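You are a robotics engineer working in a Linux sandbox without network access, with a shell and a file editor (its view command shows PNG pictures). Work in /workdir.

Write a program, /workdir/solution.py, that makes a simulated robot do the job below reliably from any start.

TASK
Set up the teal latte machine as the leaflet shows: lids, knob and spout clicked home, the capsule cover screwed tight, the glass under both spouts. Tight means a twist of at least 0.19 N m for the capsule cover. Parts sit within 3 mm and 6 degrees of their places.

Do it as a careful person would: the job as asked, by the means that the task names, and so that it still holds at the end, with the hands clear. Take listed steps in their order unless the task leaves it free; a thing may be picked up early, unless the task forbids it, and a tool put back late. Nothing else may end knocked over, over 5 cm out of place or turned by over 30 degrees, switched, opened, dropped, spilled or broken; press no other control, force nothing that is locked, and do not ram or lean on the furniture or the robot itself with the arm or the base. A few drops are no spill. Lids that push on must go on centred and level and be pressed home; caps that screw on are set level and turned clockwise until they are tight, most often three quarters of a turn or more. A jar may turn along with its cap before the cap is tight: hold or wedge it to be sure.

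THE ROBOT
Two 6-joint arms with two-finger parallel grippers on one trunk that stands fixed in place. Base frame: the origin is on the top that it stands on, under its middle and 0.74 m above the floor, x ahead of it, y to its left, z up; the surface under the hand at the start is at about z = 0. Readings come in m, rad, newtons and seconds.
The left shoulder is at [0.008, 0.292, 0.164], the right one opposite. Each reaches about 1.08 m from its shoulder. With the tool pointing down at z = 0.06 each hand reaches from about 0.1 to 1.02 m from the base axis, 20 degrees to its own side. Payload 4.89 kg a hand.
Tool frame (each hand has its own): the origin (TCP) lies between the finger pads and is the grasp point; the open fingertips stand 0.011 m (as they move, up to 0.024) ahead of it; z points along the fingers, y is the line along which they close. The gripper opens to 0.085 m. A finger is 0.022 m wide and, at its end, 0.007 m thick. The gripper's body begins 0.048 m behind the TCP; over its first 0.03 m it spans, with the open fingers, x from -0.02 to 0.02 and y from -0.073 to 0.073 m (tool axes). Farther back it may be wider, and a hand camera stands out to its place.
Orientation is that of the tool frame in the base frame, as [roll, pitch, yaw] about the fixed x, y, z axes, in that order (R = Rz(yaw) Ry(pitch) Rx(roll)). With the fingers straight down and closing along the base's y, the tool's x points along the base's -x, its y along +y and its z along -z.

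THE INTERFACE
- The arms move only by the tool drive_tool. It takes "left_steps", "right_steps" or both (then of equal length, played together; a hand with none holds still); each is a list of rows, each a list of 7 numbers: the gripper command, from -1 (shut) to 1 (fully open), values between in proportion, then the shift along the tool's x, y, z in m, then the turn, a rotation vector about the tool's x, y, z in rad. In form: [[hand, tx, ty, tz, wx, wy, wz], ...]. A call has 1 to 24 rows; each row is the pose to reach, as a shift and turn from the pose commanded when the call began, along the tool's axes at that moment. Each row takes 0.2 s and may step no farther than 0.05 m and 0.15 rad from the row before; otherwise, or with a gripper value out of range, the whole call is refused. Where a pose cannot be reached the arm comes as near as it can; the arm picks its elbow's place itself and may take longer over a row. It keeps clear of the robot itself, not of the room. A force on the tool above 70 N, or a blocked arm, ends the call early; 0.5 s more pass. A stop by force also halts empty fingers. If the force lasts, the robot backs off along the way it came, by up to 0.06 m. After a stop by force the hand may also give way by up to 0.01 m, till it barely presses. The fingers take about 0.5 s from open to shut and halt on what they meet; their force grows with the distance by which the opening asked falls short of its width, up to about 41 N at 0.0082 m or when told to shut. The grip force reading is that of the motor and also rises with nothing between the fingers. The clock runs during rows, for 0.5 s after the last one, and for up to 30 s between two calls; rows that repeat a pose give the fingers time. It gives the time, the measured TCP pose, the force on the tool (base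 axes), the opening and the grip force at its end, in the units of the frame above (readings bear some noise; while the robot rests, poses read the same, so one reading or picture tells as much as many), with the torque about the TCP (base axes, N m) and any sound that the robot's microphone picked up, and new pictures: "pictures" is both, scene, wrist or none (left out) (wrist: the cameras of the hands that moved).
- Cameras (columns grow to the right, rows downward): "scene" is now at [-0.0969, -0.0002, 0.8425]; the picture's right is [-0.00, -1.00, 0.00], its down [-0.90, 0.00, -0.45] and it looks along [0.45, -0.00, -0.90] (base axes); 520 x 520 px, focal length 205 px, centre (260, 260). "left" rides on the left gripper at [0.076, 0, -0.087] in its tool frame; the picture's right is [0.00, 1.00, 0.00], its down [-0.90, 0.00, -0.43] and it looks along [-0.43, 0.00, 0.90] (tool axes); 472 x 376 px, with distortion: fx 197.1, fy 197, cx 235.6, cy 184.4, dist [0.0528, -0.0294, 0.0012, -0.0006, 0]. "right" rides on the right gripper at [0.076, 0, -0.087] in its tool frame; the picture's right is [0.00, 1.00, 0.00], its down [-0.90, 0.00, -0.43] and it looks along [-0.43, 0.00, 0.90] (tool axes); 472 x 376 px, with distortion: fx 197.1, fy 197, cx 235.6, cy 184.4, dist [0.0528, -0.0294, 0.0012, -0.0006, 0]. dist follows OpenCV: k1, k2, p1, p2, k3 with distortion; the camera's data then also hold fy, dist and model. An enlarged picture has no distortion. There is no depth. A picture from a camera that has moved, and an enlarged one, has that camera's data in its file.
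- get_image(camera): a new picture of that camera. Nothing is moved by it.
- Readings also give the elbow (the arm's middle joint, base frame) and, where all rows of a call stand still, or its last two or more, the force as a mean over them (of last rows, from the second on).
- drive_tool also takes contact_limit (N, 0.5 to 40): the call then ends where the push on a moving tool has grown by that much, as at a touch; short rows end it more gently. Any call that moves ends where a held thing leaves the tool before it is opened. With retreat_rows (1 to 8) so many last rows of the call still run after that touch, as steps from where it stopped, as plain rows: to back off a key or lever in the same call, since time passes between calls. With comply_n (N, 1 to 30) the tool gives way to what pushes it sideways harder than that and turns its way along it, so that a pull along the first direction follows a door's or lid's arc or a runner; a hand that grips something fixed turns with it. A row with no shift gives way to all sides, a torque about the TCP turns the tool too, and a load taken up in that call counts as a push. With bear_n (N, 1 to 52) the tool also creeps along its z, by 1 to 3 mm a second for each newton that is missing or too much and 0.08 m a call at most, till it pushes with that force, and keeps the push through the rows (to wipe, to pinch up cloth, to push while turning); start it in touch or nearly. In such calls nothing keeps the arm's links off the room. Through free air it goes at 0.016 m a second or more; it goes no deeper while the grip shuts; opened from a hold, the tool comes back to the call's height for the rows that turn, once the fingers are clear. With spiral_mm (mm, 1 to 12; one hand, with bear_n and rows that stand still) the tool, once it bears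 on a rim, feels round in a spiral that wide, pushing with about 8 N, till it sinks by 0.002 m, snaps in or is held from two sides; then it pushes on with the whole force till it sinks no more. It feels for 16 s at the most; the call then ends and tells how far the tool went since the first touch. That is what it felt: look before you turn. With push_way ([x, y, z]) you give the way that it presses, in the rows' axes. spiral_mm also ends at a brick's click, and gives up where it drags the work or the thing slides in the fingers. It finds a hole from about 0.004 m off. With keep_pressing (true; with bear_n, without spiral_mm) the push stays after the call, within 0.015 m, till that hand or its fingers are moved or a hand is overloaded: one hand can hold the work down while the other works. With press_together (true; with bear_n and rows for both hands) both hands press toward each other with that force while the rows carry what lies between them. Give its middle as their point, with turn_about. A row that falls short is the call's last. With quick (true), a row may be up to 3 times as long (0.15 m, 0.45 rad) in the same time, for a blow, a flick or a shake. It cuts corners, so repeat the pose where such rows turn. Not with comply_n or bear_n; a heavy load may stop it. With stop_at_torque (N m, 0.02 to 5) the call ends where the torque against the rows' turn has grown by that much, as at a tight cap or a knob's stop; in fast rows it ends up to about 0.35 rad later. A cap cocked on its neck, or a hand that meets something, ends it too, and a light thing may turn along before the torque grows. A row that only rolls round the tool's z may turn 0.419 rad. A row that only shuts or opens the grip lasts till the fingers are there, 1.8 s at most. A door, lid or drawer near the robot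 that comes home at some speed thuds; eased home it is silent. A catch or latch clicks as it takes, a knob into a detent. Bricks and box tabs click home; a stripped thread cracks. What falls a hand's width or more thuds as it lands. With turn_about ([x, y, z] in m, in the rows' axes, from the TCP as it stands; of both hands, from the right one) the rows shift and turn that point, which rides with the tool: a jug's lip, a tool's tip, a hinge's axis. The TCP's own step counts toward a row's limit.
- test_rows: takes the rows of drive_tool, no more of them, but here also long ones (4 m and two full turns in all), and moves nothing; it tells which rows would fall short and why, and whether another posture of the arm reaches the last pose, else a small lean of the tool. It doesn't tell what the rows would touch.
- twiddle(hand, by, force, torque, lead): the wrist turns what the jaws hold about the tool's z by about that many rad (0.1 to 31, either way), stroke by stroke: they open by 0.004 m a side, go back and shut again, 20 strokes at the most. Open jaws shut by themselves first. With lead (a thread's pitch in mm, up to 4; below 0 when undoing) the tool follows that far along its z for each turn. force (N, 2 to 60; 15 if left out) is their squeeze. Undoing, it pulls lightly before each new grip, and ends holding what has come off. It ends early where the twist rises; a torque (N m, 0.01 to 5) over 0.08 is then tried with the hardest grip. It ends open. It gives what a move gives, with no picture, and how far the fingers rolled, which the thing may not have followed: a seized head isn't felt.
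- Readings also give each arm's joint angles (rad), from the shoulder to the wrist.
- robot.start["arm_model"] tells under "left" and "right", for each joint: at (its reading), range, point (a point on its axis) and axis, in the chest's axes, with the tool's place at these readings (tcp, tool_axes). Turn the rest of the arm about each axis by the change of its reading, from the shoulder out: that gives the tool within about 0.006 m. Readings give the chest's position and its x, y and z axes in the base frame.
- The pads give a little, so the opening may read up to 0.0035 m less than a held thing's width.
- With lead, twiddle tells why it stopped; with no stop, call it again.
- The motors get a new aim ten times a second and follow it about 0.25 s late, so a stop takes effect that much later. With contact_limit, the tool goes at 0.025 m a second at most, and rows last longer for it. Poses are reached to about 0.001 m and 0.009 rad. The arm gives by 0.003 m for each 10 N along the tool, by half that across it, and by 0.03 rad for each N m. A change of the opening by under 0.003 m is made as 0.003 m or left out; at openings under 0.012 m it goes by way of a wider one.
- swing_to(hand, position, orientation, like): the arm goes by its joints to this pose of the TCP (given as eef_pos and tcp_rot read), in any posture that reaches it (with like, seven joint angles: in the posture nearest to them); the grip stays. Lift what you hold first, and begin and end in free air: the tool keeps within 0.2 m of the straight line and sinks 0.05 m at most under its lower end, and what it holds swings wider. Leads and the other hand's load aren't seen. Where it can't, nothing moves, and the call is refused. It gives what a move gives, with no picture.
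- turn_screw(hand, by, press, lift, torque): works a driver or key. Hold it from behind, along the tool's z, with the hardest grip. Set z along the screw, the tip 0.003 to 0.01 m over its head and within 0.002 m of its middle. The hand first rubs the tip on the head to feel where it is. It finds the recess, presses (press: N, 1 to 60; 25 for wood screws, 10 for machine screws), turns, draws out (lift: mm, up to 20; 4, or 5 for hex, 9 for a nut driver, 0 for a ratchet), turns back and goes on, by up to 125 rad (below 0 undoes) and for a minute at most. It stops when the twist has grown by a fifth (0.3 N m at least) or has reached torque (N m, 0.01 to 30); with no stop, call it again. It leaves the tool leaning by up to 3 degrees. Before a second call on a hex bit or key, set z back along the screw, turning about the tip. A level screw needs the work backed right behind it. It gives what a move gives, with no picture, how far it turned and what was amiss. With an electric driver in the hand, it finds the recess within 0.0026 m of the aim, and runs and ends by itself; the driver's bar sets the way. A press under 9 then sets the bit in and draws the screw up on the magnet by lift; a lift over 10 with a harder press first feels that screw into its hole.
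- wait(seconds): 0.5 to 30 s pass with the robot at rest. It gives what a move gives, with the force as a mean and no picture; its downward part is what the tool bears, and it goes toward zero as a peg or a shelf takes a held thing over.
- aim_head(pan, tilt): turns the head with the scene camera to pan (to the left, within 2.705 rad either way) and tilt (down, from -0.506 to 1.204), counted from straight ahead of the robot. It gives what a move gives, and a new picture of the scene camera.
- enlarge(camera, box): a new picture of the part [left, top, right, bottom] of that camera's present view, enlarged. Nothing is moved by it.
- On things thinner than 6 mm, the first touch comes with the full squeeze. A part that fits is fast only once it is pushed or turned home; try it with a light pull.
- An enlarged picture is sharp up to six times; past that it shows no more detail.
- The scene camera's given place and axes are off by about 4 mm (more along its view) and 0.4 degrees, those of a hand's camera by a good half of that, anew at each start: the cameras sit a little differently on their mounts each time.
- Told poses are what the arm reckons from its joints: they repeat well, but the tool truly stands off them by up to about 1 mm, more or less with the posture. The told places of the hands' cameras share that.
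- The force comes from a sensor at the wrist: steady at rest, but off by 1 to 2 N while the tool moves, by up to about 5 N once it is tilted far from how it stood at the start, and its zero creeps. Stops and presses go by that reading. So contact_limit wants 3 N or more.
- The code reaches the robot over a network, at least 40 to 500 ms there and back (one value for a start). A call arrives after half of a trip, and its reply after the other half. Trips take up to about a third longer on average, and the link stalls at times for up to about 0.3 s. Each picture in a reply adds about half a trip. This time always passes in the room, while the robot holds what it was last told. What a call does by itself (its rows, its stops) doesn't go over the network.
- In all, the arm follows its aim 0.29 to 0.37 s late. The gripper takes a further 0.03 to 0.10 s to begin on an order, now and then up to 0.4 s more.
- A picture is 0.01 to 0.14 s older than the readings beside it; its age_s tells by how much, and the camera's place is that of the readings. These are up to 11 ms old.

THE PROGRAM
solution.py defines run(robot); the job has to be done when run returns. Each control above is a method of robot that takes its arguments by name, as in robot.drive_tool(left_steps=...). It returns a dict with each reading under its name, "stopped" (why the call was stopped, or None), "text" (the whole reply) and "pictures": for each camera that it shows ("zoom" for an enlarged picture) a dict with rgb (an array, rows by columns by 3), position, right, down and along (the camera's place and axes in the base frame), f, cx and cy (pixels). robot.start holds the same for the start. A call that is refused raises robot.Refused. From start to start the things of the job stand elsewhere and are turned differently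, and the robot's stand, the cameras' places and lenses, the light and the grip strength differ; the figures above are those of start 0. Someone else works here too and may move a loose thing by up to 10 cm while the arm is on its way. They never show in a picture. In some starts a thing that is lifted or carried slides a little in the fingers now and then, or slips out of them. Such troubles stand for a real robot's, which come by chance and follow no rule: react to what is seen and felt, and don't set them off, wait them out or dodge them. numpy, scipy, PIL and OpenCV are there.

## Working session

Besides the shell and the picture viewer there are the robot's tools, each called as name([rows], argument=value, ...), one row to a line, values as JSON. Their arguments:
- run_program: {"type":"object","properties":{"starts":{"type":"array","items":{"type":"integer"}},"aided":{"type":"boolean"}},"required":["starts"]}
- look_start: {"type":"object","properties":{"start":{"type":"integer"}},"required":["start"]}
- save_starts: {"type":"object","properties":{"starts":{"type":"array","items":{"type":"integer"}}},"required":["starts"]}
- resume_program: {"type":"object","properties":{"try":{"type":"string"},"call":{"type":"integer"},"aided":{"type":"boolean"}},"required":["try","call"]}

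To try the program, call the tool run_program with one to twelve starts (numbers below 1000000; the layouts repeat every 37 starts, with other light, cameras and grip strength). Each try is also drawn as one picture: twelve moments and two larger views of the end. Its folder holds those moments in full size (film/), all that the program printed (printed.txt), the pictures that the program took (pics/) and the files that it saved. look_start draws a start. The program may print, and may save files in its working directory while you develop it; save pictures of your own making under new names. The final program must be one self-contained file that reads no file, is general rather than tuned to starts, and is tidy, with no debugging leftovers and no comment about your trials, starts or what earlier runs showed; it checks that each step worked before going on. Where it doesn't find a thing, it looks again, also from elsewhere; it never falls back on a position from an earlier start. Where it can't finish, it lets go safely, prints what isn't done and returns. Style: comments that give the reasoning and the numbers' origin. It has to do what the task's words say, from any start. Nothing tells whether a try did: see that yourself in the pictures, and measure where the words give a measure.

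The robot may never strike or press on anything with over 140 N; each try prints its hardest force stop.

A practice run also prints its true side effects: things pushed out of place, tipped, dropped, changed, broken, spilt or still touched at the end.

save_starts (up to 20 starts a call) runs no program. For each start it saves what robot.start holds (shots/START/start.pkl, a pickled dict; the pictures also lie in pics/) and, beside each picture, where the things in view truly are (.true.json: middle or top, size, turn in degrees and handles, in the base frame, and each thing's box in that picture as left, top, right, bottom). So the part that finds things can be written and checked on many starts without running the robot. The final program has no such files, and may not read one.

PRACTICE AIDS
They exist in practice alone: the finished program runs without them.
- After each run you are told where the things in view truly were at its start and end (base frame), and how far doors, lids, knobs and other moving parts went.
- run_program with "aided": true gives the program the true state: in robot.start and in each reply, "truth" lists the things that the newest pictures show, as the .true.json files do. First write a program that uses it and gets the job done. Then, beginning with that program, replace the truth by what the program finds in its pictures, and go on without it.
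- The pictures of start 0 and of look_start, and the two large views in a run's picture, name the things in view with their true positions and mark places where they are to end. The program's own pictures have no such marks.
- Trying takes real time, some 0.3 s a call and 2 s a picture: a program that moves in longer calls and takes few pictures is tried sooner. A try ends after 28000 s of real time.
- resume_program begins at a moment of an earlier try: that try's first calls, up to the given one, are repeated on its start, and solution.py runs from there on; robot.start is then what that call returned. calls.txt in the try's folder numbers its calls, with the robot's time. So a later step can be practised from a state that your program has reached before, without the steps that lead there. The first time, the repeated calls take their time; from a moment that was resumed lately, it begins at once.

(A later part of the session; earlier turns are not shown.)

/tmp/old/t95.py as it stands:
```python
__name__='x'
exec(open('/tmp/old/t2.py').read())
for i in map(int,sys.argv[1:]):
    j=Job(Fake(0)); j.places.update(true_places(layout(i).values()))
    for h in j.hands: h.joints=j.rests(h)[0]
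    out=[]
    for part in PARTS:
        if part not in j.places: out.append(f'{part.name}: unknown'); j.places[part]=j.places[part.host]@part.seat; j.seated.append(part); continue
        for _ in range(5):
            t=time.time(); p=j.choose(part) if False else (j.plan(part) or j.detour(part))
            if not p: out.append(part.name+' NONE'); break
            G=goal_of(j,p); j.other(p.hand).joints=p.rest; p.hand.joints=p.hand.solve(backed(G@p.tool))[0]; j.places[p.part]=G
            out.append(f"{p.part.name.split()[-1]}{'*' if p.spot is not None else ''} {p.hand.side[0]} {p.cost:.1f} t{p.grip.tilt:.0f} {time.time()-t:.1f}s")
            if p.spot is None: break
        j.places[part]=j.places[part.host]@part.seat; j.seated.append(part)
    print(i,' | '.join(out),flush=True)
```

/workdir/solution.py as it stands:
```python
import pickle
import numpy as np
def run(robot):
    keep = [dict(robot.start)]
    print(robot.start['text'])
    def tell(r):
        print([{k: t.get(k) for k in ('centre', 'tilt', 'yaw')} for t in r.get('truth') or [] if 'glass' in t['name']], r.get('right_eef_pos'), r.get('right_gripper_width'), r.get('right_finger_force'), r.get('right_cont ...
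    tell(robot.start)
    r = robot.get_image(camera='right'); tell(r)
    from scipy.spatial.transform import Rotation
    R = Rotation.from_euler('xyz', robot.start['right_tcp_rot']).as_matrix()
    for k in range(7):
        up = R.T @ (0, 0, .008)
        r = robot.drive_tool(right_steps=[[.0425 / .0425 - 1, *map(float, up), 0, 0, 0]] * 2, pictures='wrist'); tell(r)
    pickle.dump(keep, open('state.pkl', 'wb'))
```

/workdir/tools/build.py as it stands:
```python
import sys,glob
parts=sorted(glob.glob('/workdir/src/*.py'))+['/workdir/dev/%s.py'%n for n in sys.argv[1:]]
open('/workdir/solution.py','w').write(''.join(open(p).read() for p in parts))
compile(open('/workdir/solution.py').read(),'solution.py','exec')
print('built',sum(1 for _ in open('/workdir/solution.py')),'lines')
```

```bash
cd /workdir && python3 tools/build.py && md5sum solution.py && wc -l src/* && cat src/h_plan*
```

```text
built 2618 lines
d6c85bba1a30bdcc4599224fe818bc00  solution.py
    96 src/a_geom.py
   162 src/b_shape.py
   294 src/c_kit.py
   255 src/d_view.py
   314 src/e_find.py
   236 src/f_arm.py
   267 src/g_cell.py
   302 src/h_plan.py
   258 src/i_look.py
   434 src/j_job.py
  2618 total


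# --------------------------------------------------------------- planning

# rest: the idle arm's joints. tool: the pose, in the part's frame, of the grip as it is turned for taking.
# spot: where on the bench the part goes (None: into its seat), spin: how it is turned there.
Plan = namedtuple('Plan', 'cost part hand rest grip tool spot spin')

# Room between each finger and a part, on the way to it and from it.
PLAY = 6 * MM
# The tray is let into its bay this far out, so that the fingers stay in front of the machine.
TRAY_OUT = 26 * MM
# An idle arm holds its hand high: (pan in degrees towards the middle, lift, elbow).
RESTS = np.array([(pan * DEG, lift, elbow, lift + elbow, math.pi / 2, 0) for pan, lift, elbow in
                  ((0, -.25, 1.7), (0, -.7, 1.95), (-25, -.25, 1.7), (-25, -.7, 1.95), (20, -.15, 1.55),
                   (25, -.7, 1.95), (0, -.15, 1.35), (0, -1.05, 2.05), (25, -1.05, 2.05), (50, -1.05, 2.05),
                   (20, .15, .9), (45, -.1, 1.), (45, .25, .75), (45, -.4, 1.1), (60, -.05, .75), (60, .3, .5),
                   (75, 0, .6))])


def opened(width):
    return min(.085, width + 2 * PLAY)


def chain(corners, count):
    """Poses along the straight lines between these."""
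    return [corners[0]] + [between(a, b, k / count) for a, b in zip(corners, corners[1:]) for k in range(1, count + 1)]


def backed(tool):
    """The tool drawn back so far that its fingers are clear of what they held."""
    return tool @ shift(z=-.05)


class Planner(Cell):
    """Works out which hand takes a part, how, and what has to make way first."""

    def __init__(self, robot):
        super().__init__(robot)
        self.failures = Counter()

    def loose(self, places):
        return {part: places[part] for part in PARTS if part in places and part not in self.seated + list(IN_BLOCK)}

    def seat_of(self, part, host=None):
        """Where the hand lets go of a part, by its host's place or by this pose of the host."""
        seat = (self.places[part.host] if host is None else host) @ part.seat
        return seat @ shift(y=-TRAY_OUT) if part is TRAY else seat

    def hover(self, part, pose, tool):
        """The tool above its grip on a part, with the fingertips 35 mm higher than the part."""
        tool = pose @ tool
        tip = apply(tool, (0, 0, fingertip(.085)))
        # Next to an arm's foot the hand comes in from the side, under the collar.
        outward = min(((tip - hand.foot) * (1, 1, 0) for hand in self.hands), key=norm)
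        way = UP + unit(outward) * np.clip((.15 - norm(outward)) / .015, 0, 3)
        # The way runs along the pads, which stand aslant on a part that leans.
        way -= way @ tool[:3, 1] * tool[:3, 1]
        return shift(*way * (part.shape.heights(pose)[1] + .035 - tip[2]) / max(way[2], .5)) @ tool

    def way_in(self, part, goal):
        """A part's poses on its way to a goal: where it is looked at, just before it enters, and there."""
        def off(front, height):
            return shift(*self.places.get(MACHINE, goal)[:3, :3] @ (0, -front, height)) @ goal

        if on_bench(part, goal):
            return [raised(goal, .04), raised(goal, 4 * MM), goal]
        if part is GLASS:
            # It slides in from the front, sinking as it goes: the milk spout passes only 5 mm over its rim.
            return [off(.08, 4.5 * MM), off(0, 2 * MM), goal]
        # The hand is too tall to lift the grid straight over the tray, under the machine's head.
        return [off(.02 * (part is GRID), part.depth + .035), off(0, part.depth + 3 * MM), goal]

    def tray_push(self, hand, places, out=TRAY_OUT):
        """The shut fingers' poses above the tray that stands this far out, before it, and where it is home; or None."""
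        machine, fingers = self.places[MACHINE], hand_balls(0)[0]
        ways = []
        for lean, spin in itertools.product((12, 17, 22), (0, 45, -45, 90, -90)):
            tool = tool_at((3 * MM, 0, .018), 90 * DEG, lean * DEG, 0) @ turn(z=spin * DEG)
            middles = apply(tool, fingers[:, :3])
            foremost = (middles[:, 1] + fingers[:, 3])[middles[:, 2] < .032].max()
            ways.append([machine @ shift(0, -.082 - foremost - front, height) @ tool
                         for front, height in ((out + PLAY, .05), (out + PLAY, 0), (0, 0))])
        pushed = [TRAY, GRID] if GRID in self.seated else [TRAY]
        space = Space(hand, without(places, *pushed), self.other(hand), None)
        gaps = space.line_gaps([chain(way, 3) for way in ways], 0)
        return ways[gaps.argmax()] if gaps.max() > 3 * MM else None

    def fingertip_press(self, hand, part):
        """The shut fingers' poses above a part's top and on it; or None."""
        top, ways = apply(self.places[part], (0, 0, part.height)), []
        for tilt, yaw in itertools.product((0, 12, -12, 25, -25), range(0, 360, 30)):
            # A tilted hand presses with the lower corner of its pads, 11 mm off their middle.
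            tool = tool_at(top, yaw * DEG, tilt * DEG, 0) @ shift(x=-11 * MM * np.sign(tilt))
            ways.append([raised(tool, .03), tool])
        gaps = Space(hand, without(self.places, part), self.other(hand), self.other(hand).joints).line_gaps(ways, 0)
        costs = np.arange(len(ways)) // 12 + .2 * np.abs(hand.solve([way[0] for way in ways]) - hand.joints).sum(1)
        costs = np.where(gaps > 3 * MM, costs + .01 / np.maximum(gaps, 1e-4), np.inf)
        return ways[costs.argmin()] if np.isfinite(costs.min()) else None

    def rests(self, hand):
        """The postures in which this arm may idle, its present one first."""
        rests = RESTS[self.space(hand, beside=False).gaps(RESTS, .085, hand.load) > .012]
        return sorted(rests, key=lambda rest: np.abs(rest - hand.joints).max() > .05) or [hand.joints]

    def options(self, part, pose, grips, places, line):
        """For each hand and each grip that has room along line(tool): the cost, the part's turn, and the line.

        'pose' is where the part is when it is taken or let go.
        """
        spaces = {hand: Space(hand, without(places, part), self.other(hand), None) for hand in self.hands}
        # The fingers come from above, and they close level on a part that has fallen flat.
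        out, slope = {}, .1 if fallen(pose) and lies_flat(part, pose) else .6
        for grip in grips:
            rises = [(pose @ spin @ grip.tool)[2] for spin in part.turns]
            spins = [spin for spin, rise in zip(part.turns, rises) if rise[2] < -.3 and abs(rise[1]) < slope]
            lines = [line(spin @ grip.tool) for spin in spins]
            for hand in self.hands if lines else ():
                gaps = spaces[hand].line_gaps(lines, opened(grip.width))
                pan, _, elbow, _, _, roll = hand.solve([poses[-1] for poses in lines]).T
                strain = (.15 * np.abs(roll) + 3 * np.maximum(np.abs(elbow - 1.7) - .7, 0)
                          + 1.5 * np.maximum(pan - .8, 0))
                costs = np.where(gaps > 2.5 * MM, .02 / np.maximum(gaps, 1e-4) + strain, np.inf)
                best = costs.argmin()
                if np.isfinite(costs[best]):
                    out[hand, grip] = costs[best], spins[best], lines[best]
        return out

    def takes(self, part, places):
        pose = places[part]
        return self.options(part, pose, part.fallen_grips if fallen(pose) else part.grips, places,
                            lambda tool: chain([self.hover(part, pose, tool), pose @ tool], 3))

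    def puts(self, part, goal, places, takes):
        """The options for bringing a part to a goal, among these pairs of a hand and a grip."""
        way = chain(self.way_in(part, goal), 3)
        hulls = np.array([apply(pose, part.shape.hull) for pose in way])
        if clearance(hulls, self.loose(without(places, part))).min() < 4 * MM:
            return {}
        if not on_bench(part, goal):
            # The cover is turned about the tool's axis, and a push across that axis bends the wrist.
            steepest = 0 if part is COVER else 15 if part.catch and part not in IN_BLOCK else 90
            hands = [hand for hand in self.hands if part is not TRAY or self.tray_push(hand, places)]
            takes = [(hand, grip) for hand, grip in takes if hand in hands and grip.tilt <= steepest]
        out = self.options(part, goal, dict.fromkeys(grip for _, grip in takes), places,
                           lambda tool: [pose @ tool for pose in way] + [backed(goal @ tool)])
        return {pair: out[pair] for pair in takes if pair in out}

    def plan(self, part, spot=None, taken=None):
        """The best way to bring a part to this spot, or else to its seat; or None.

        It is taken from its place, unless it has been taken by an earlier plan.
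        """
        goal = self.seat_of(part) if spot is None else spot
        takes = ({(taken.hand, taken.grip): (0, taken.tool @ inv(taken.grip.tool), [taken.hand.pose])} if taken
                 else self.takes(part, self.places))
        plans, beside = [], {}
        for (hand, grip), put in self.puts(part, goal, self.places, takes).items():
            if hand not in beside:
                other = self.other(hand)
                beside[hand] = [(rest, Space(hand, {}, other, rest)) for rest in self.rests(other)]
            take = takes[hand, grip]
            cost = take[0] + put[0] + grip.cost + self.failures[hand, grip] ** 2 + self.failures[hand, part]
            joints = hand.solve(take[2] + put[2])
            clear = ((order, rest) for order, (rest, space) in enumerate(beside[hand])
                     if space.gaps(joints, .085).min() > 5 * MM)
            plans += [Plan(cost + .3 * order, part, hand, rest, grip, take[1] @ grip.tool, spot, put[1] @ inv(take[1]))
                      for order, rest in itertools.islice(clear, 2)]
        feasible = []
        for plan in sorted(plans, key=lambda plan: plan.cost)[:8]:
            hand = plan.hand
            above, entry = hand.solve([takes[hand, plan.grip][2][0],
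                                       self.way_in(part, goal @ plan.spin)[0] @ plan.tool])
            there, back = (Space(hand, places, self.other(hand), plan.rest)
                           for places in (self.places, without(self.places, part)))
            way = back.route(above, entry, plan.grip.width, (part, inv(plan.tool)))
            if way is not None and (taken or there.route(hand.joints, above, .085) is not None):
                # A load that slips from high up may land anyhow, so 0.1 m of height count like 15 degrees of tilt.
                heights = carried(hand.links(way)[0], inv(plan.tool)[None, :3, 3])[..., 2]
                feasible.append(plan._replace(cost=plan.cost + 10 * heights.max()))
            if len(feasible) > 3:
                break
        return min(feasible, key=lambda plan: plan.cost, default=None)

    def spots(self, part, here, rest):
        """Poses in which a part may wait on the bench in this rest, the roomiest and those nearest to 'here' first."""
        if part in IN_BLOCK and not fallen(rest):
            # It can't stand, but in a hole. In its own, with its arm swung past the knob, the spout has most room.
            for yaw in (140, 133, 147) if part is SPOUT and part.host in self.seated else ():
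                yield raised(self.seat_of(part), part.catch) @ turn(z=yaw * DEG)
            for yaw in range(0, 360, 45) if BLOCK in self.places else ():
                yield self.places[BLOCK] @ shift(*IN_BLOCK[part][:3, 3]) @ turn(z=yaw * DEG)
            return
        radius = np.hypot(*apply(rest, part.shape.hull)[:, :2].T).max()
        points = np.array([(x, y, .01) for x in np.arange(.1, .53, .02) for y in np.arange(-.44, .47, .02)])
        room = clearance(points, without(self.places, part, BENCH)) - radius
        for hand in self.hands:
            # The shoulder sweeps 0.22 m round the arm's foot.
            room = np.minimum(room, np.hypot(*(points - hand.foot)[:, :2].T) - .2 - radius / 2)
        # The lane in front of the bay stays free for the tray, the grid and the glass.
        machine = self.places.get(MACHINE, np.eye(4))
        u, v = apply(inv(machine), points)[:, :2].T
        room = np.minimum(room, np.maximum(np.abs(u) - .06, -v - .17) - radius)
        away = np.hypot(*(points - here[:3, 3])[:, :2].T)
        merit = np.minimum(room, .07) - .04 * away
        yaws = (0, 90, 45, -45, 180, -90, 135, -135)[:8 if fallen(rest) else 4 if len(part.turns) < 3 else 1]
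        for _ in range(8):
            best = points[merit.argmax()]
            if room[merit.argmax()] < .015:
                return
            for yaw in yaws:
                yield standing(*best[:2], yaw_of(machine) + yaw * DEG) @ rest
            merit[np.hypot(*(points - best)[:, :2].T) < .07] = -1

    def aside(self, part, helps, rest=np.eye(4)):
        """A plan that sets a loose part down on a free spot where it helps; or None."""
        takes = self.takes(part, self.places)
        # The spot decides which grips can serve, so those that have failed before are tried last.
        for failed in sorted({self.failures[pair] for pair in takes}):
            pairs = [pair for pair in takes if self.failures[pair] == failed]
            for spot in self.spots(part, self.places[part], rest):
                if self.puts(part, spot, self.places, pairs) and helps({**self.places, part: spot}):
                    if plan := self.plan(part, spot):
                        return plan
        return None

    def parking(self, hand):
        """A pose on the bench at which this hand can set down what it holds; or None."""
        part, held = hand.load[0], (hand, Grip(inv(hand.load[1]), hand.width, 0, 0))
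        # If it fits none of its rests, it is let down as it hangs from upright fingers.
        hanging = turn(y=math.pi) @ hand.load[1]
        hanging = raised(hanging, max(-part.shape.heights(hanging)[0], fingertip(hand.width)))
        for rest in [np.eye(4), *(rest for rest, _ in part.falls), hanging]:
            for spot in self.spots(part, hand.load_pose, rest):
                for _, spin, _ in self.puts(part, spot, self.places, [held]).values():
                    if self.route(hand, hand.solve(hand.carrying_to(self.way_in(part, spot @ spin)[0]))[0]) is not None:
                        return spot @ spin
        return None

    def reaches(self, part, goal, places):
        """Whether one grip serves both to take a part and to bring it to a goal."""
        return bool(self.puts(part, goal, places, self.takes(part, places)))

    def supposing(self, places):
        supposed = copy.copy(self)
        supposed.places = places
        return supposed

    def righting(self, part, twice=True):
        """A plan that turns a fallen part towards its feet, or else lays it where that can be done; or None."""
        def onward(places):
            return self.supposing(places).plan(part) or self.supposing(places).righting(part, False)

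        lean = lean_of(self.places[part])
        for rest in sorted([np.eye(4)] + [rest for rest, _ in part.falls], key=lean_of):
            if lean_of(rest) < lean - .1:
                plan = self.aside(part, bool, rest)
            else:
                plan = twice and lean_of(rest) < max(lean, 90 * DEG) + .1 and self.aside(part, onward, rest)
            if plan:
                return plan
        return None

    def detour(self, part):
        """A plan for a move to a free spot that brings this part nearer to its seat; or None.

        The part itself may wait there, turned for a better grip, or what stands in its way.
        """
        goal = self.seat_of(part)

        def direct(places):
            return self.reaches(part, goal, places)

        def by_a_spot(places):
            return bool(self.takes(part, places)
                        and self.puts(part, goal, places, list(itertools.product(self.hands, part.grips))))

        movable = not fallen(self.places[part]) and part not in IN_BLOCK and by_a_spot(self.places)
        if fallen(self.places[part]):
            plan = self.righting(part)
        else:
            plan = movable and self.aside(part, lambda places: self.supposing(places).plan(part))
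        if plan:
            return plan
        # What is in the way shows when the loose parts are put back, the farthest first, on a bare bench.
        loose = self.loose(without(self.places, part))
        places, blocking = without(self.places, *loose), []
        works = direct if direct(places) else by_a_spot
        ends = np.array([self.places[part][:2, 3], goal[:2, 3]])
        nearest = sorted(loose, key=lambda other: np.hypot(*(ends - loose[other][:2, 3]).T).min())
        for other in nearest[::-1] if works(places) else ():
            if works({**places, other: loose[other]}):
                places[other] = loose[other]
            else:
                blocking.insert(0, other)
        # If those are hemmed in themselves, their neighbours go first.
        for other in blocking + [other for other in nearest[:4] if blocking and other not in blocking]:
            if plan := self.aside(other, lambda after: works({**places, other: after[other]})):
                return plan
        # Else it is at least brought to where there are more ways to take it.
        ways = len(self.takes(part, self.places))
        return self.aside(part, lambda after: len(self.takes(part, after)) > ways + 1) if movable else None
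```

```bash
cd /workdir && cat src/f_arm* && cat tools/dv.py && cat dev/t95.py
```

```text
# ------------------------------------------------------------------- arms

class Arm:
    """The kinematics of one arm, elbow up, with the lengths of robot.start['arm_model'].

    The left arm is the mirror image of the right one, so both are worked out as a right arm.
    """
    UPPER, FORE, SHOULDER, ASIDE, WRIST, TOOL = .425, .392, .164, .134, .1, .2421
    # The joints' ranges less a reserve, and off the stretched elbow and the flat wrist, where small steps
    # of the tool ask for large ones of the joints. A tighter elbow would fold the wrist onto the shoulder.
    LOW = np.array([-2.9, -1.6, .3, -1.05, .4, -2.97])
    HIGH = np.array([2.9, 1.9, 2.74, 4.65, 2.74, 2.97])
    # Radii of the balls of links(): column, shoulder, upper arm, elbow, forearm, wrist.
    RADII = np.repeat([.078, .066, .058, .066, .048, .05], [3, 3, 6, 4, 6, 8])
    # Towards things, each long link counts as thick all along as the housings at its ends.
    BULK = np.maximum(RADII, np.repeat([0, .086, 0, .082, 0, .076, 0], [4, 1, 1, 6, 3, 8, 7]))

    def __init__(self, base):
        self.mirror = np.array([1., -np.sign(base[1]), 1.])
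        self.base = np.array([base[0], -abs(base[1]), self.SHOULDER])
        self.foot = np.array([base[0], base[1], 0.])
        # The balls are rough, so the links keep this much more away from things.
        self.margin = 3 * MM

    @staticmethod
    def _plane(pan):
        return np.c_[np.cos(pan), np.sin(pan), 0 * pan], np.c_[-np.sin(pan), np.cos(pan), 0 * pan]

    def solve(self, poses):
        """Joint angles for each of these tool poses; NaN where there are none."""
        poses = np.reshape(poses, (-1, 4, 4))
        x, z, tcp = (poses[:, :3, k] * self.mirror for k in (0, 2, 3))
        wrist = tcp - self.TOOL * z - self.base
        with np.errstate(invalid='ignore'):
            pan = np.arctan2(wrist[:, 1], wrist[:, 0]) - np.arcsin(self.ASIDE / np.hypot(*wrist[:, :2].T))
            ahead, side = self._plane(pan)
            link = unit(np.cross(z, side))
            end = wrist - self.WRIST * link
            far, high = (end * ahead).sum(1), end[:, 2]
            elbow = np.arccos((far ** 2 + high ** 2 - self.UPPER ** 2 - self.FORE ** 2) / (2 * self.UPPER * self.FORE))
            lift = np.arctan2(far, high) - np.arctan2(self.FORE * np.sin(elbow), self.UPPER + self.FORE * np.cos(elbow))
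            pitch = lift + elbow + math.pi / 2 - np.arctan2((link * ahead).sum(1), link[:, 2])
            roll = np.arctan2((x * np.cross(link, z)).sum(1), -(x * link).sum(1))
            joints = np.c_[pan, lift, elbow, wrap(pitch - 1.8) + 1.8, np.arccos((z * side).sum(1)), roll]
        joints[~((joints > self.LOW) & (joints < self.HIGH)).all(1)] = np.nan
        return joints

    def links(self, joints):
        """The tool poses, and the middles of the balls that fill the links, for these joints."""
        pan, lift, elbow, pitch, swing, roll = np.reshape(joints, (-1, 6)).T
        ahead, side = self._plane(pan)

        def leaning(angle):
            return np.sin(angle)[:, None] * ahead + np.cos(angle)[:, None] * UP

        upper, fore = self.UPPER * leaning(lift), self.FORE * leaning(lift + elbow)
        link = leaning(lift + elbow + math.pi / 2 - pitch)
        z = np.cos(swing)[:, None] * side + np.sin(swing)[:, None] * np.cross(side, link)
        x = np.sin(roll)[:, None] * np.cross(link, z) - np.cos(roll)[:, None] * link
        end = upper + fore + self.ASIDE * side
        wrist = end + self.WRIST * link
        balls = ([0 * side + UP * d for d in (-.13, -.06, .01)] + [side * d for d in (.07, .138, .158)]
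                 + [upper * k / 7 + .138 * side for k in range(1, 7)]
                 + [upper + side * d for d in (.158, .11, .06, .01)]
                 + [upper + fore * k / 7 + .007 * side for k in range(1, 7)]
                 + [end - side * d for d in (.127, .09, .05)] + [end + link * d for d in (-.02, .04)]
                 + [wrist + z * d for d in (-.02, .02, .05)])
        poses = np.tile(np.eye(4), (len(pan), 1, 1))
        x, z = x * self.mirror, z * self.mirror
        poses[:, :3] = np.dstack([x, np.cross(z, x), z, (self.base + wrist) * self.mirror + self.TOOL * z])
        return poses, (self.base + np.stack(balls, 1)) * self.mirror


def carried(poses, points):
    """These points of the tool frame, for each of the poses."""
    return points[:, :3] @ poses[:, :3, :3].transpose(0, 2, 1) + poses[:, None, :3, 3]


def block_gaps(points, frame, size):
    """Distance from each point to a block with rounded upright corners; negative inside."""
    local = np.abs((points - frame[:3, 3]) @ frame[:3, :3]) - size[:3]
    x, y, z = local[..., 0] + size[3], local[..., 1] + size[3], local[..., 2]
    side = np.hypot(np.maximum(x, 0), np.maximum(y, 0)) + np.minimum(np.maximum(x, y), 0) - size[3]
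    return np.hypot(np.maximum(side, 0), np.maximum(z, 0)) + np.minimum(np.maximum(side, z), 0)


def blocks_of(places):
    return [(pose @ frame, size) for thing, pose in places.items() for frame, size in thing.shape.blocks]


def clearance(points, places):
    """Distance from each point to the nearest of these things."""
    return np.min([np.ones(points.shape[:-1])] + [block_gaps(points, *block) for block in blocks_of(places)], axis=0)


def ball_gaps(middles, radii, others, other_radii):
    """The least gap between two sets of balls, for each row."""
    squares = ((middles ** 2).sum(-1)[..., None] + (others ** 2).sum(-1)[..., None, :]
               - 2 * middles @ np.swapaxes(others, -1, -2))
    return (np.sqrt(np.maximum(squares, 0)) - radii[:, None] - other_radii).min((-1, -2))


def small_steps(postures):
    return np.vstack([np.linspace(a, b, 2 + int(np.abs(b - a).max() / .025)) for a, b in zip(postures, postures[1:])])


class Space:
    """The room that one arm has, among the things at their places and beside the other arm."""
    FAR = .05

    def __init__(self, arm, places, other, other_joints):
        """With other_joints None, the other arm counts only with its fixed column."""
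        self.arm = arm
        self.blocks = blocks_of(places)
        # test_rows shows that the robot counts a collar round each foot to its body, 31 to 85 mm over the bench.
        self.collars = [(shift(*each.foot + .058 * UP), np.array([103, 103, 27, 103]) * MM) for each in (arm, other)]
        poses, links = other.links(np.zeros(6) if other_joints is None else other_joints)
        body = hand_balls(.085)[1]
        count = 3 if other_joints is None else None
        self.other = np.vstack([links[0], carried(poses, body)[0], poses[0, :3, 3]])[:count]
        # The robot itself refuses to come close to its other arm.
        self.other_radii = np.r_[other.RADII, body[:, 3], .055][:count] + .02
        # The shoulder sweeps low round the column. No way leads past a tall thing that stands there.
        swings = np.arange(-100, 101) * .025
        shoulders = arm.links(np.outer(arm.joints[0] + swings, (1, 0, 0, 0, 0, 0)))[1][:, 3:6]
        gaps = (clearance(shoulders, places) - arm.BULK[3:6]).min(1)
        blocked = swings[gaps < min(6 * MM, gaps[100] - MM)]
        self.pans = arm.joints[0] + np.r_[blocked[blocked < 0].max(initial=-9), blocked[blocked > 0].min(initial=9)]

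    def gaps(self, joints, width, load=None, landing=False):
        """The least free distance (FAR at the most, -1 out of reach) in each posture.

        load is (part, its pose in the tool). In landing, the fingers may come down close to
        what lies under them.
        """
        joints = np.reshape(joints, (-1, 6))
        gaps = np.full(len(joints), -1.)
        valid = np.isfinite(joints).all(1) & (joints[:, 0] > self.pans[0]) & (joints[:, 0] < self.pans[1])
        if not valid.any():
            return gaps
        poses, links = self.arm.links(joints[valid])
        fingers, body = hand_balls(round(width, 3))
        if load:
            hull = apply(load[1], load[0].shape.hull)
            fingers = np.vstack([fingers, np.c_[hull, np.full(len(hull), 2 * MM)]])
        groups = [(links[:, 6:], self.arm.BULK[6:] + self.arm.margin, self.blocks, False),
                  (carried(poses, body), body[:, 3], self.blocks + self.collars, False),
                  (carried(poses, fingers), fingers[:, 3], self.blocks + self.collars, landing)]
        least = np.minimum(self.FAR, ball_gaps(links[:, 6:], self.arm.RADII[6:] + 4 * MM, self.other, self.other_radii))
        for middles, radii, blocks, lands in groups:
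            centre, lowest = middles.mean(1), (middles[..., 2] - radii).min(1)
            extent = (np.linalg.norm(middles - centre[:, None], axis=2) + radii).max(1)
            for frame, size in blocks:
                rows = block_gaps(centre, frame, size) - extent < least
                if lands:
                    rows &= lowest < frame[2, 3] + np.abs(frame[2, :3]) @ size[:3] - MM
                if rows.any():
                    least[rows] = np.minimum(least[rows], (block_gaps(middles[rows], frame, size) - radii).min(1))
        for middles, radii, *_ in groups[1:]:
            least = np.minimum(least, ball_gaps(middles, radii, self.other, self.other_radii))
            least = np.minimum(least, ball_gaps(middles, radii, links[:, :20], self.arm.RADII[:20] + .01))
        folded = ball_gaps(links[:, 22:], self.arm.RADII[22:], links[:, :12], self.arm.RADII[:12] + .022)
        gaps[valid] = np.minimum(least, folded)
        return gaps

    def line_gaps(self, lines, width):
        """The least gap along each of these chains of tool poses, which lead to a part or away from it."""
        joints = self.arm.solve(lines).reshape(len(lines), -1, 6)
        # A jump of a joint means that the wrist would have to unwind on the way.
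        joints[~(np.abs(np.diff(joints, axis=1)).max((1, 2), initial=0) < 1)] = np.nan
        return self.gaps(joints, width, landing=True).reshape(len(lines), -1).min(1)

    def route(self, start, goal, width, load=None, floor=0., patience=200):
        """Joint angles, in small steps, of a free way between two postures; or None.

        The lowest way straight over the things, and over the floor, comes first: a load that
        slips then falls least far.
        """
        ends = np.array([start, goal])
        tight = self.gaps(ends, width, load) - 1.5 * MM
        if not np.isfinite(ends).all() or tight[1] < -1.5 * MM:
            return None
        poses = self.arm.links(ends)[0]

        def free(postures):
            """Away from its ends a way keeps 20 mm clear of everything."""
            away = np.linalg.norm(self.arm.links(postures)[0][:, None, :3, 3] - poses[:, :3, 3], axis=2)
            needed = np.minimum(.02, (tight + .1 * np.maximum(away - .03, 0)).min(1))
            return self.gaps(postures, width, load) >= needed

        def climb(end, height):
            """The postures up from one end; a tilted hand may first draw back from under something."""
            pose = poses[end]
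            rise = max(0, height - pose[2, 3]) * UP
            back = -.05 * unit(pose[:3, 2] * (1, 1, 0)) + min(.02, rise[2]) * UP
            for first in (rise / 4, back):
                way = np.vstack([ends[end], self.arm.solve([shift(*first + (rise - first[2] * UP) * k / 3) @ pose
                                                            for k in range(4)])])
                if np.isfinite(way).all() and free(small_steps(way)).all():
                    return way
            return ends[end:end + 1]

        for height in np.arange(max(floor, poses[:, 2, 3].min()), .56, .04):
            way = small_steps([*climb(0, height), *climb(1, height)[::-1]])
            if free(way[::4]).all() and free(way).all():
                return way
        return self.roam([list(climb(end, .3)) for end in (0, 1)], free, patience)

    def roam(self, stems, free, patience):
        """Grow a tree of free ways from each stem, towards chance postures, till the two meet."""
        trees = [[stem[:k + 1] for k in range(len(stem))] for stem in stems]

        def grow(tree, target):
            way = min(tree, key=lambda way: norm((way[-1] - target) * (1, 1, 1, .5, .5, .2)))
            steps = small_steps([way[-1], target])
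            count = int(np.argmin(np.r_[free(steps), False]))
            if count == len(steps) or count > 4:
                tree.append(way + [steps[-1 if count == len(steps) else count - 3]])
            return count == len(steps)

        for attempt in range(patience):
            stray = CHANCE.normal(0, (.4, .35, .45, .25, .25, .6))
            # The wrist makes up for shoulder and elbow, so that the hand stays about as level as it is.
            stray[3] += stray[1] + stray[2]
            target = stems[0][-1] + (stems[1][-1] - stems[0][-1]) * CHANCE.uniform() + stray
            first, second = trees[::1 if attempt % 2 else -1]
            grow(first, np.clip(target, self.arm.LOW + .1, self.arm.HIGH - .1))
            if grow(second, first[-1][-1]):
                way, kept = trees[0][-1] + trees[1][-1][::-1], [0]
                while kept[-1] < len(way) - 1:
                    kept.append(next(k for k in range(len(way) - 1, kept[-1], -1)
                                     if k == kept[-1] + 1 or free(small_steps([way[kept[-1]], way[k]])).all()))
                return small_steps([way[k] for k in kept])
        return None
import sys,pickle,glob,os
sys.path.insert(0,'/workdir/tools')
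for _f in sorted(glob.glob('/workdir/src/*.py')):
    exec(compile(open(_f).read(),_f,'exec'))
from mont import mont
from PIL import Image
np.set_printoptions(precision=2,suppress=True,linewidth=170)
def draw(view,items,scale=1,label='',reach=None):
    im=cv2.resize(view.rgb,None,fx=scale,fy=scale,interpolation=cv2.INTER_CUBIC).copy()
    for shape,seen in items:
        s,px,n,d,w=view.edges(shape,seen)
        for p in px:
            cv2.circle(im,tuple(np.round(((p+.5)*scale-.5)*8).astype(int)),6,(255,0,0),-1,cv2.LINE_AA,3)
    cv2.putText(im,label,(3,12),0,.42,(255,255,0),1,cv2.LINE_AA)
    return Image.fromarray(im)
exec(open('/workdir/dev/names.py').read())
BY_NAME={t.name:t for t in PARTS+[MACHINE,BLOCK,LEAFLET,ROOM,BENCH,MAST]}
def load_log(run):
    L=pickle.load(open(glob.glob(f'/workdir/runs/{run}*/log.pkl')[0],'rb'))
    for p in L: p['rgb']=cv2.imdecode(p['rgb'],cv2.IMREAD_UNCHANGED)
    return L
class Fake:
    def __init__(s,i=0): s.start=pickle.load(open(f'/workdir/shots/{i}/start.pkl','rb'))
def job_at(p,start=0):
    j=Job(Fake(start)); j.places={BY_NAME[k]:v for k,v in p['places'].items()}
    for h in j.hands:
        d=p['hands'][h.side]; h.pose=d['pose']; h.joints=d['joints']; h.width=d['width']; h.camera.mount[:]=d['mount']; h.camera.on_carrier=d.get('on_carrier',h.camera.on_carrier); h.load=d['load'] and (BY_NAME[d['load'][0]],d['load'][1])
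    j.seated=[BY_NAME[n] for n in p.get('seated',[])]
    j.dropped={BY_NAME[n] for n in p.get('dropped',[])}
    j.scene.mount[:]=p.get('scene_mount',0)
    if p['cam']=='scene': j.scene.on_carrier=Camera(p,np.eye(4)).on_carrier
    return j
def view_of(p,j=None):
    j=j or job_at(p); h=[h for h in j.hands if h.side==p['cam']]; h=h[0] if h else None
    return j,h,j.outlook(h,picture=p)
__name__='x'
exec(open('/workdir/dev/t2.py').read())
for i in map(int,sys.argv[1:]):
    j=Job(Fake(0)); j.places.update(true_places(layout(i).values()))
    for h in j.hands: h.joints=j.rests(h)[0]
    out=[]
    for part in PARTS:
        if part not in j.places: out.append(f'{part.name}: unknown'); j.places[part]=j.places[part.host]@part.seat; j.seated.append(part); continue
        for _ in range(5):
            t=time.time(); p=j.choose(part) if False else (j.plan(part) or j.detour(part))
            if not p: out.append(part.name+' NONE'); break
            G=goal_of(j,p); j.other(p.hand).joints=p.rest; p.hand.joints=p.hand.solve(backed(G@p.tool))[0]; j.places[p.part]=G
            out.append(f"{p.part.name.split()[-1]}{'*' if p.spot is not None else ''} {p.hand.side[0]} {p.cost:.1f} t{p.grip.tilt:.0f} {time.time()-t:.1f}s")
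            if p.spot is None: break
        j.places[part]=j.places[part.host]@part.seat; j.seated.append(part)
    print(i,' | '.join(out),flush=True)
```

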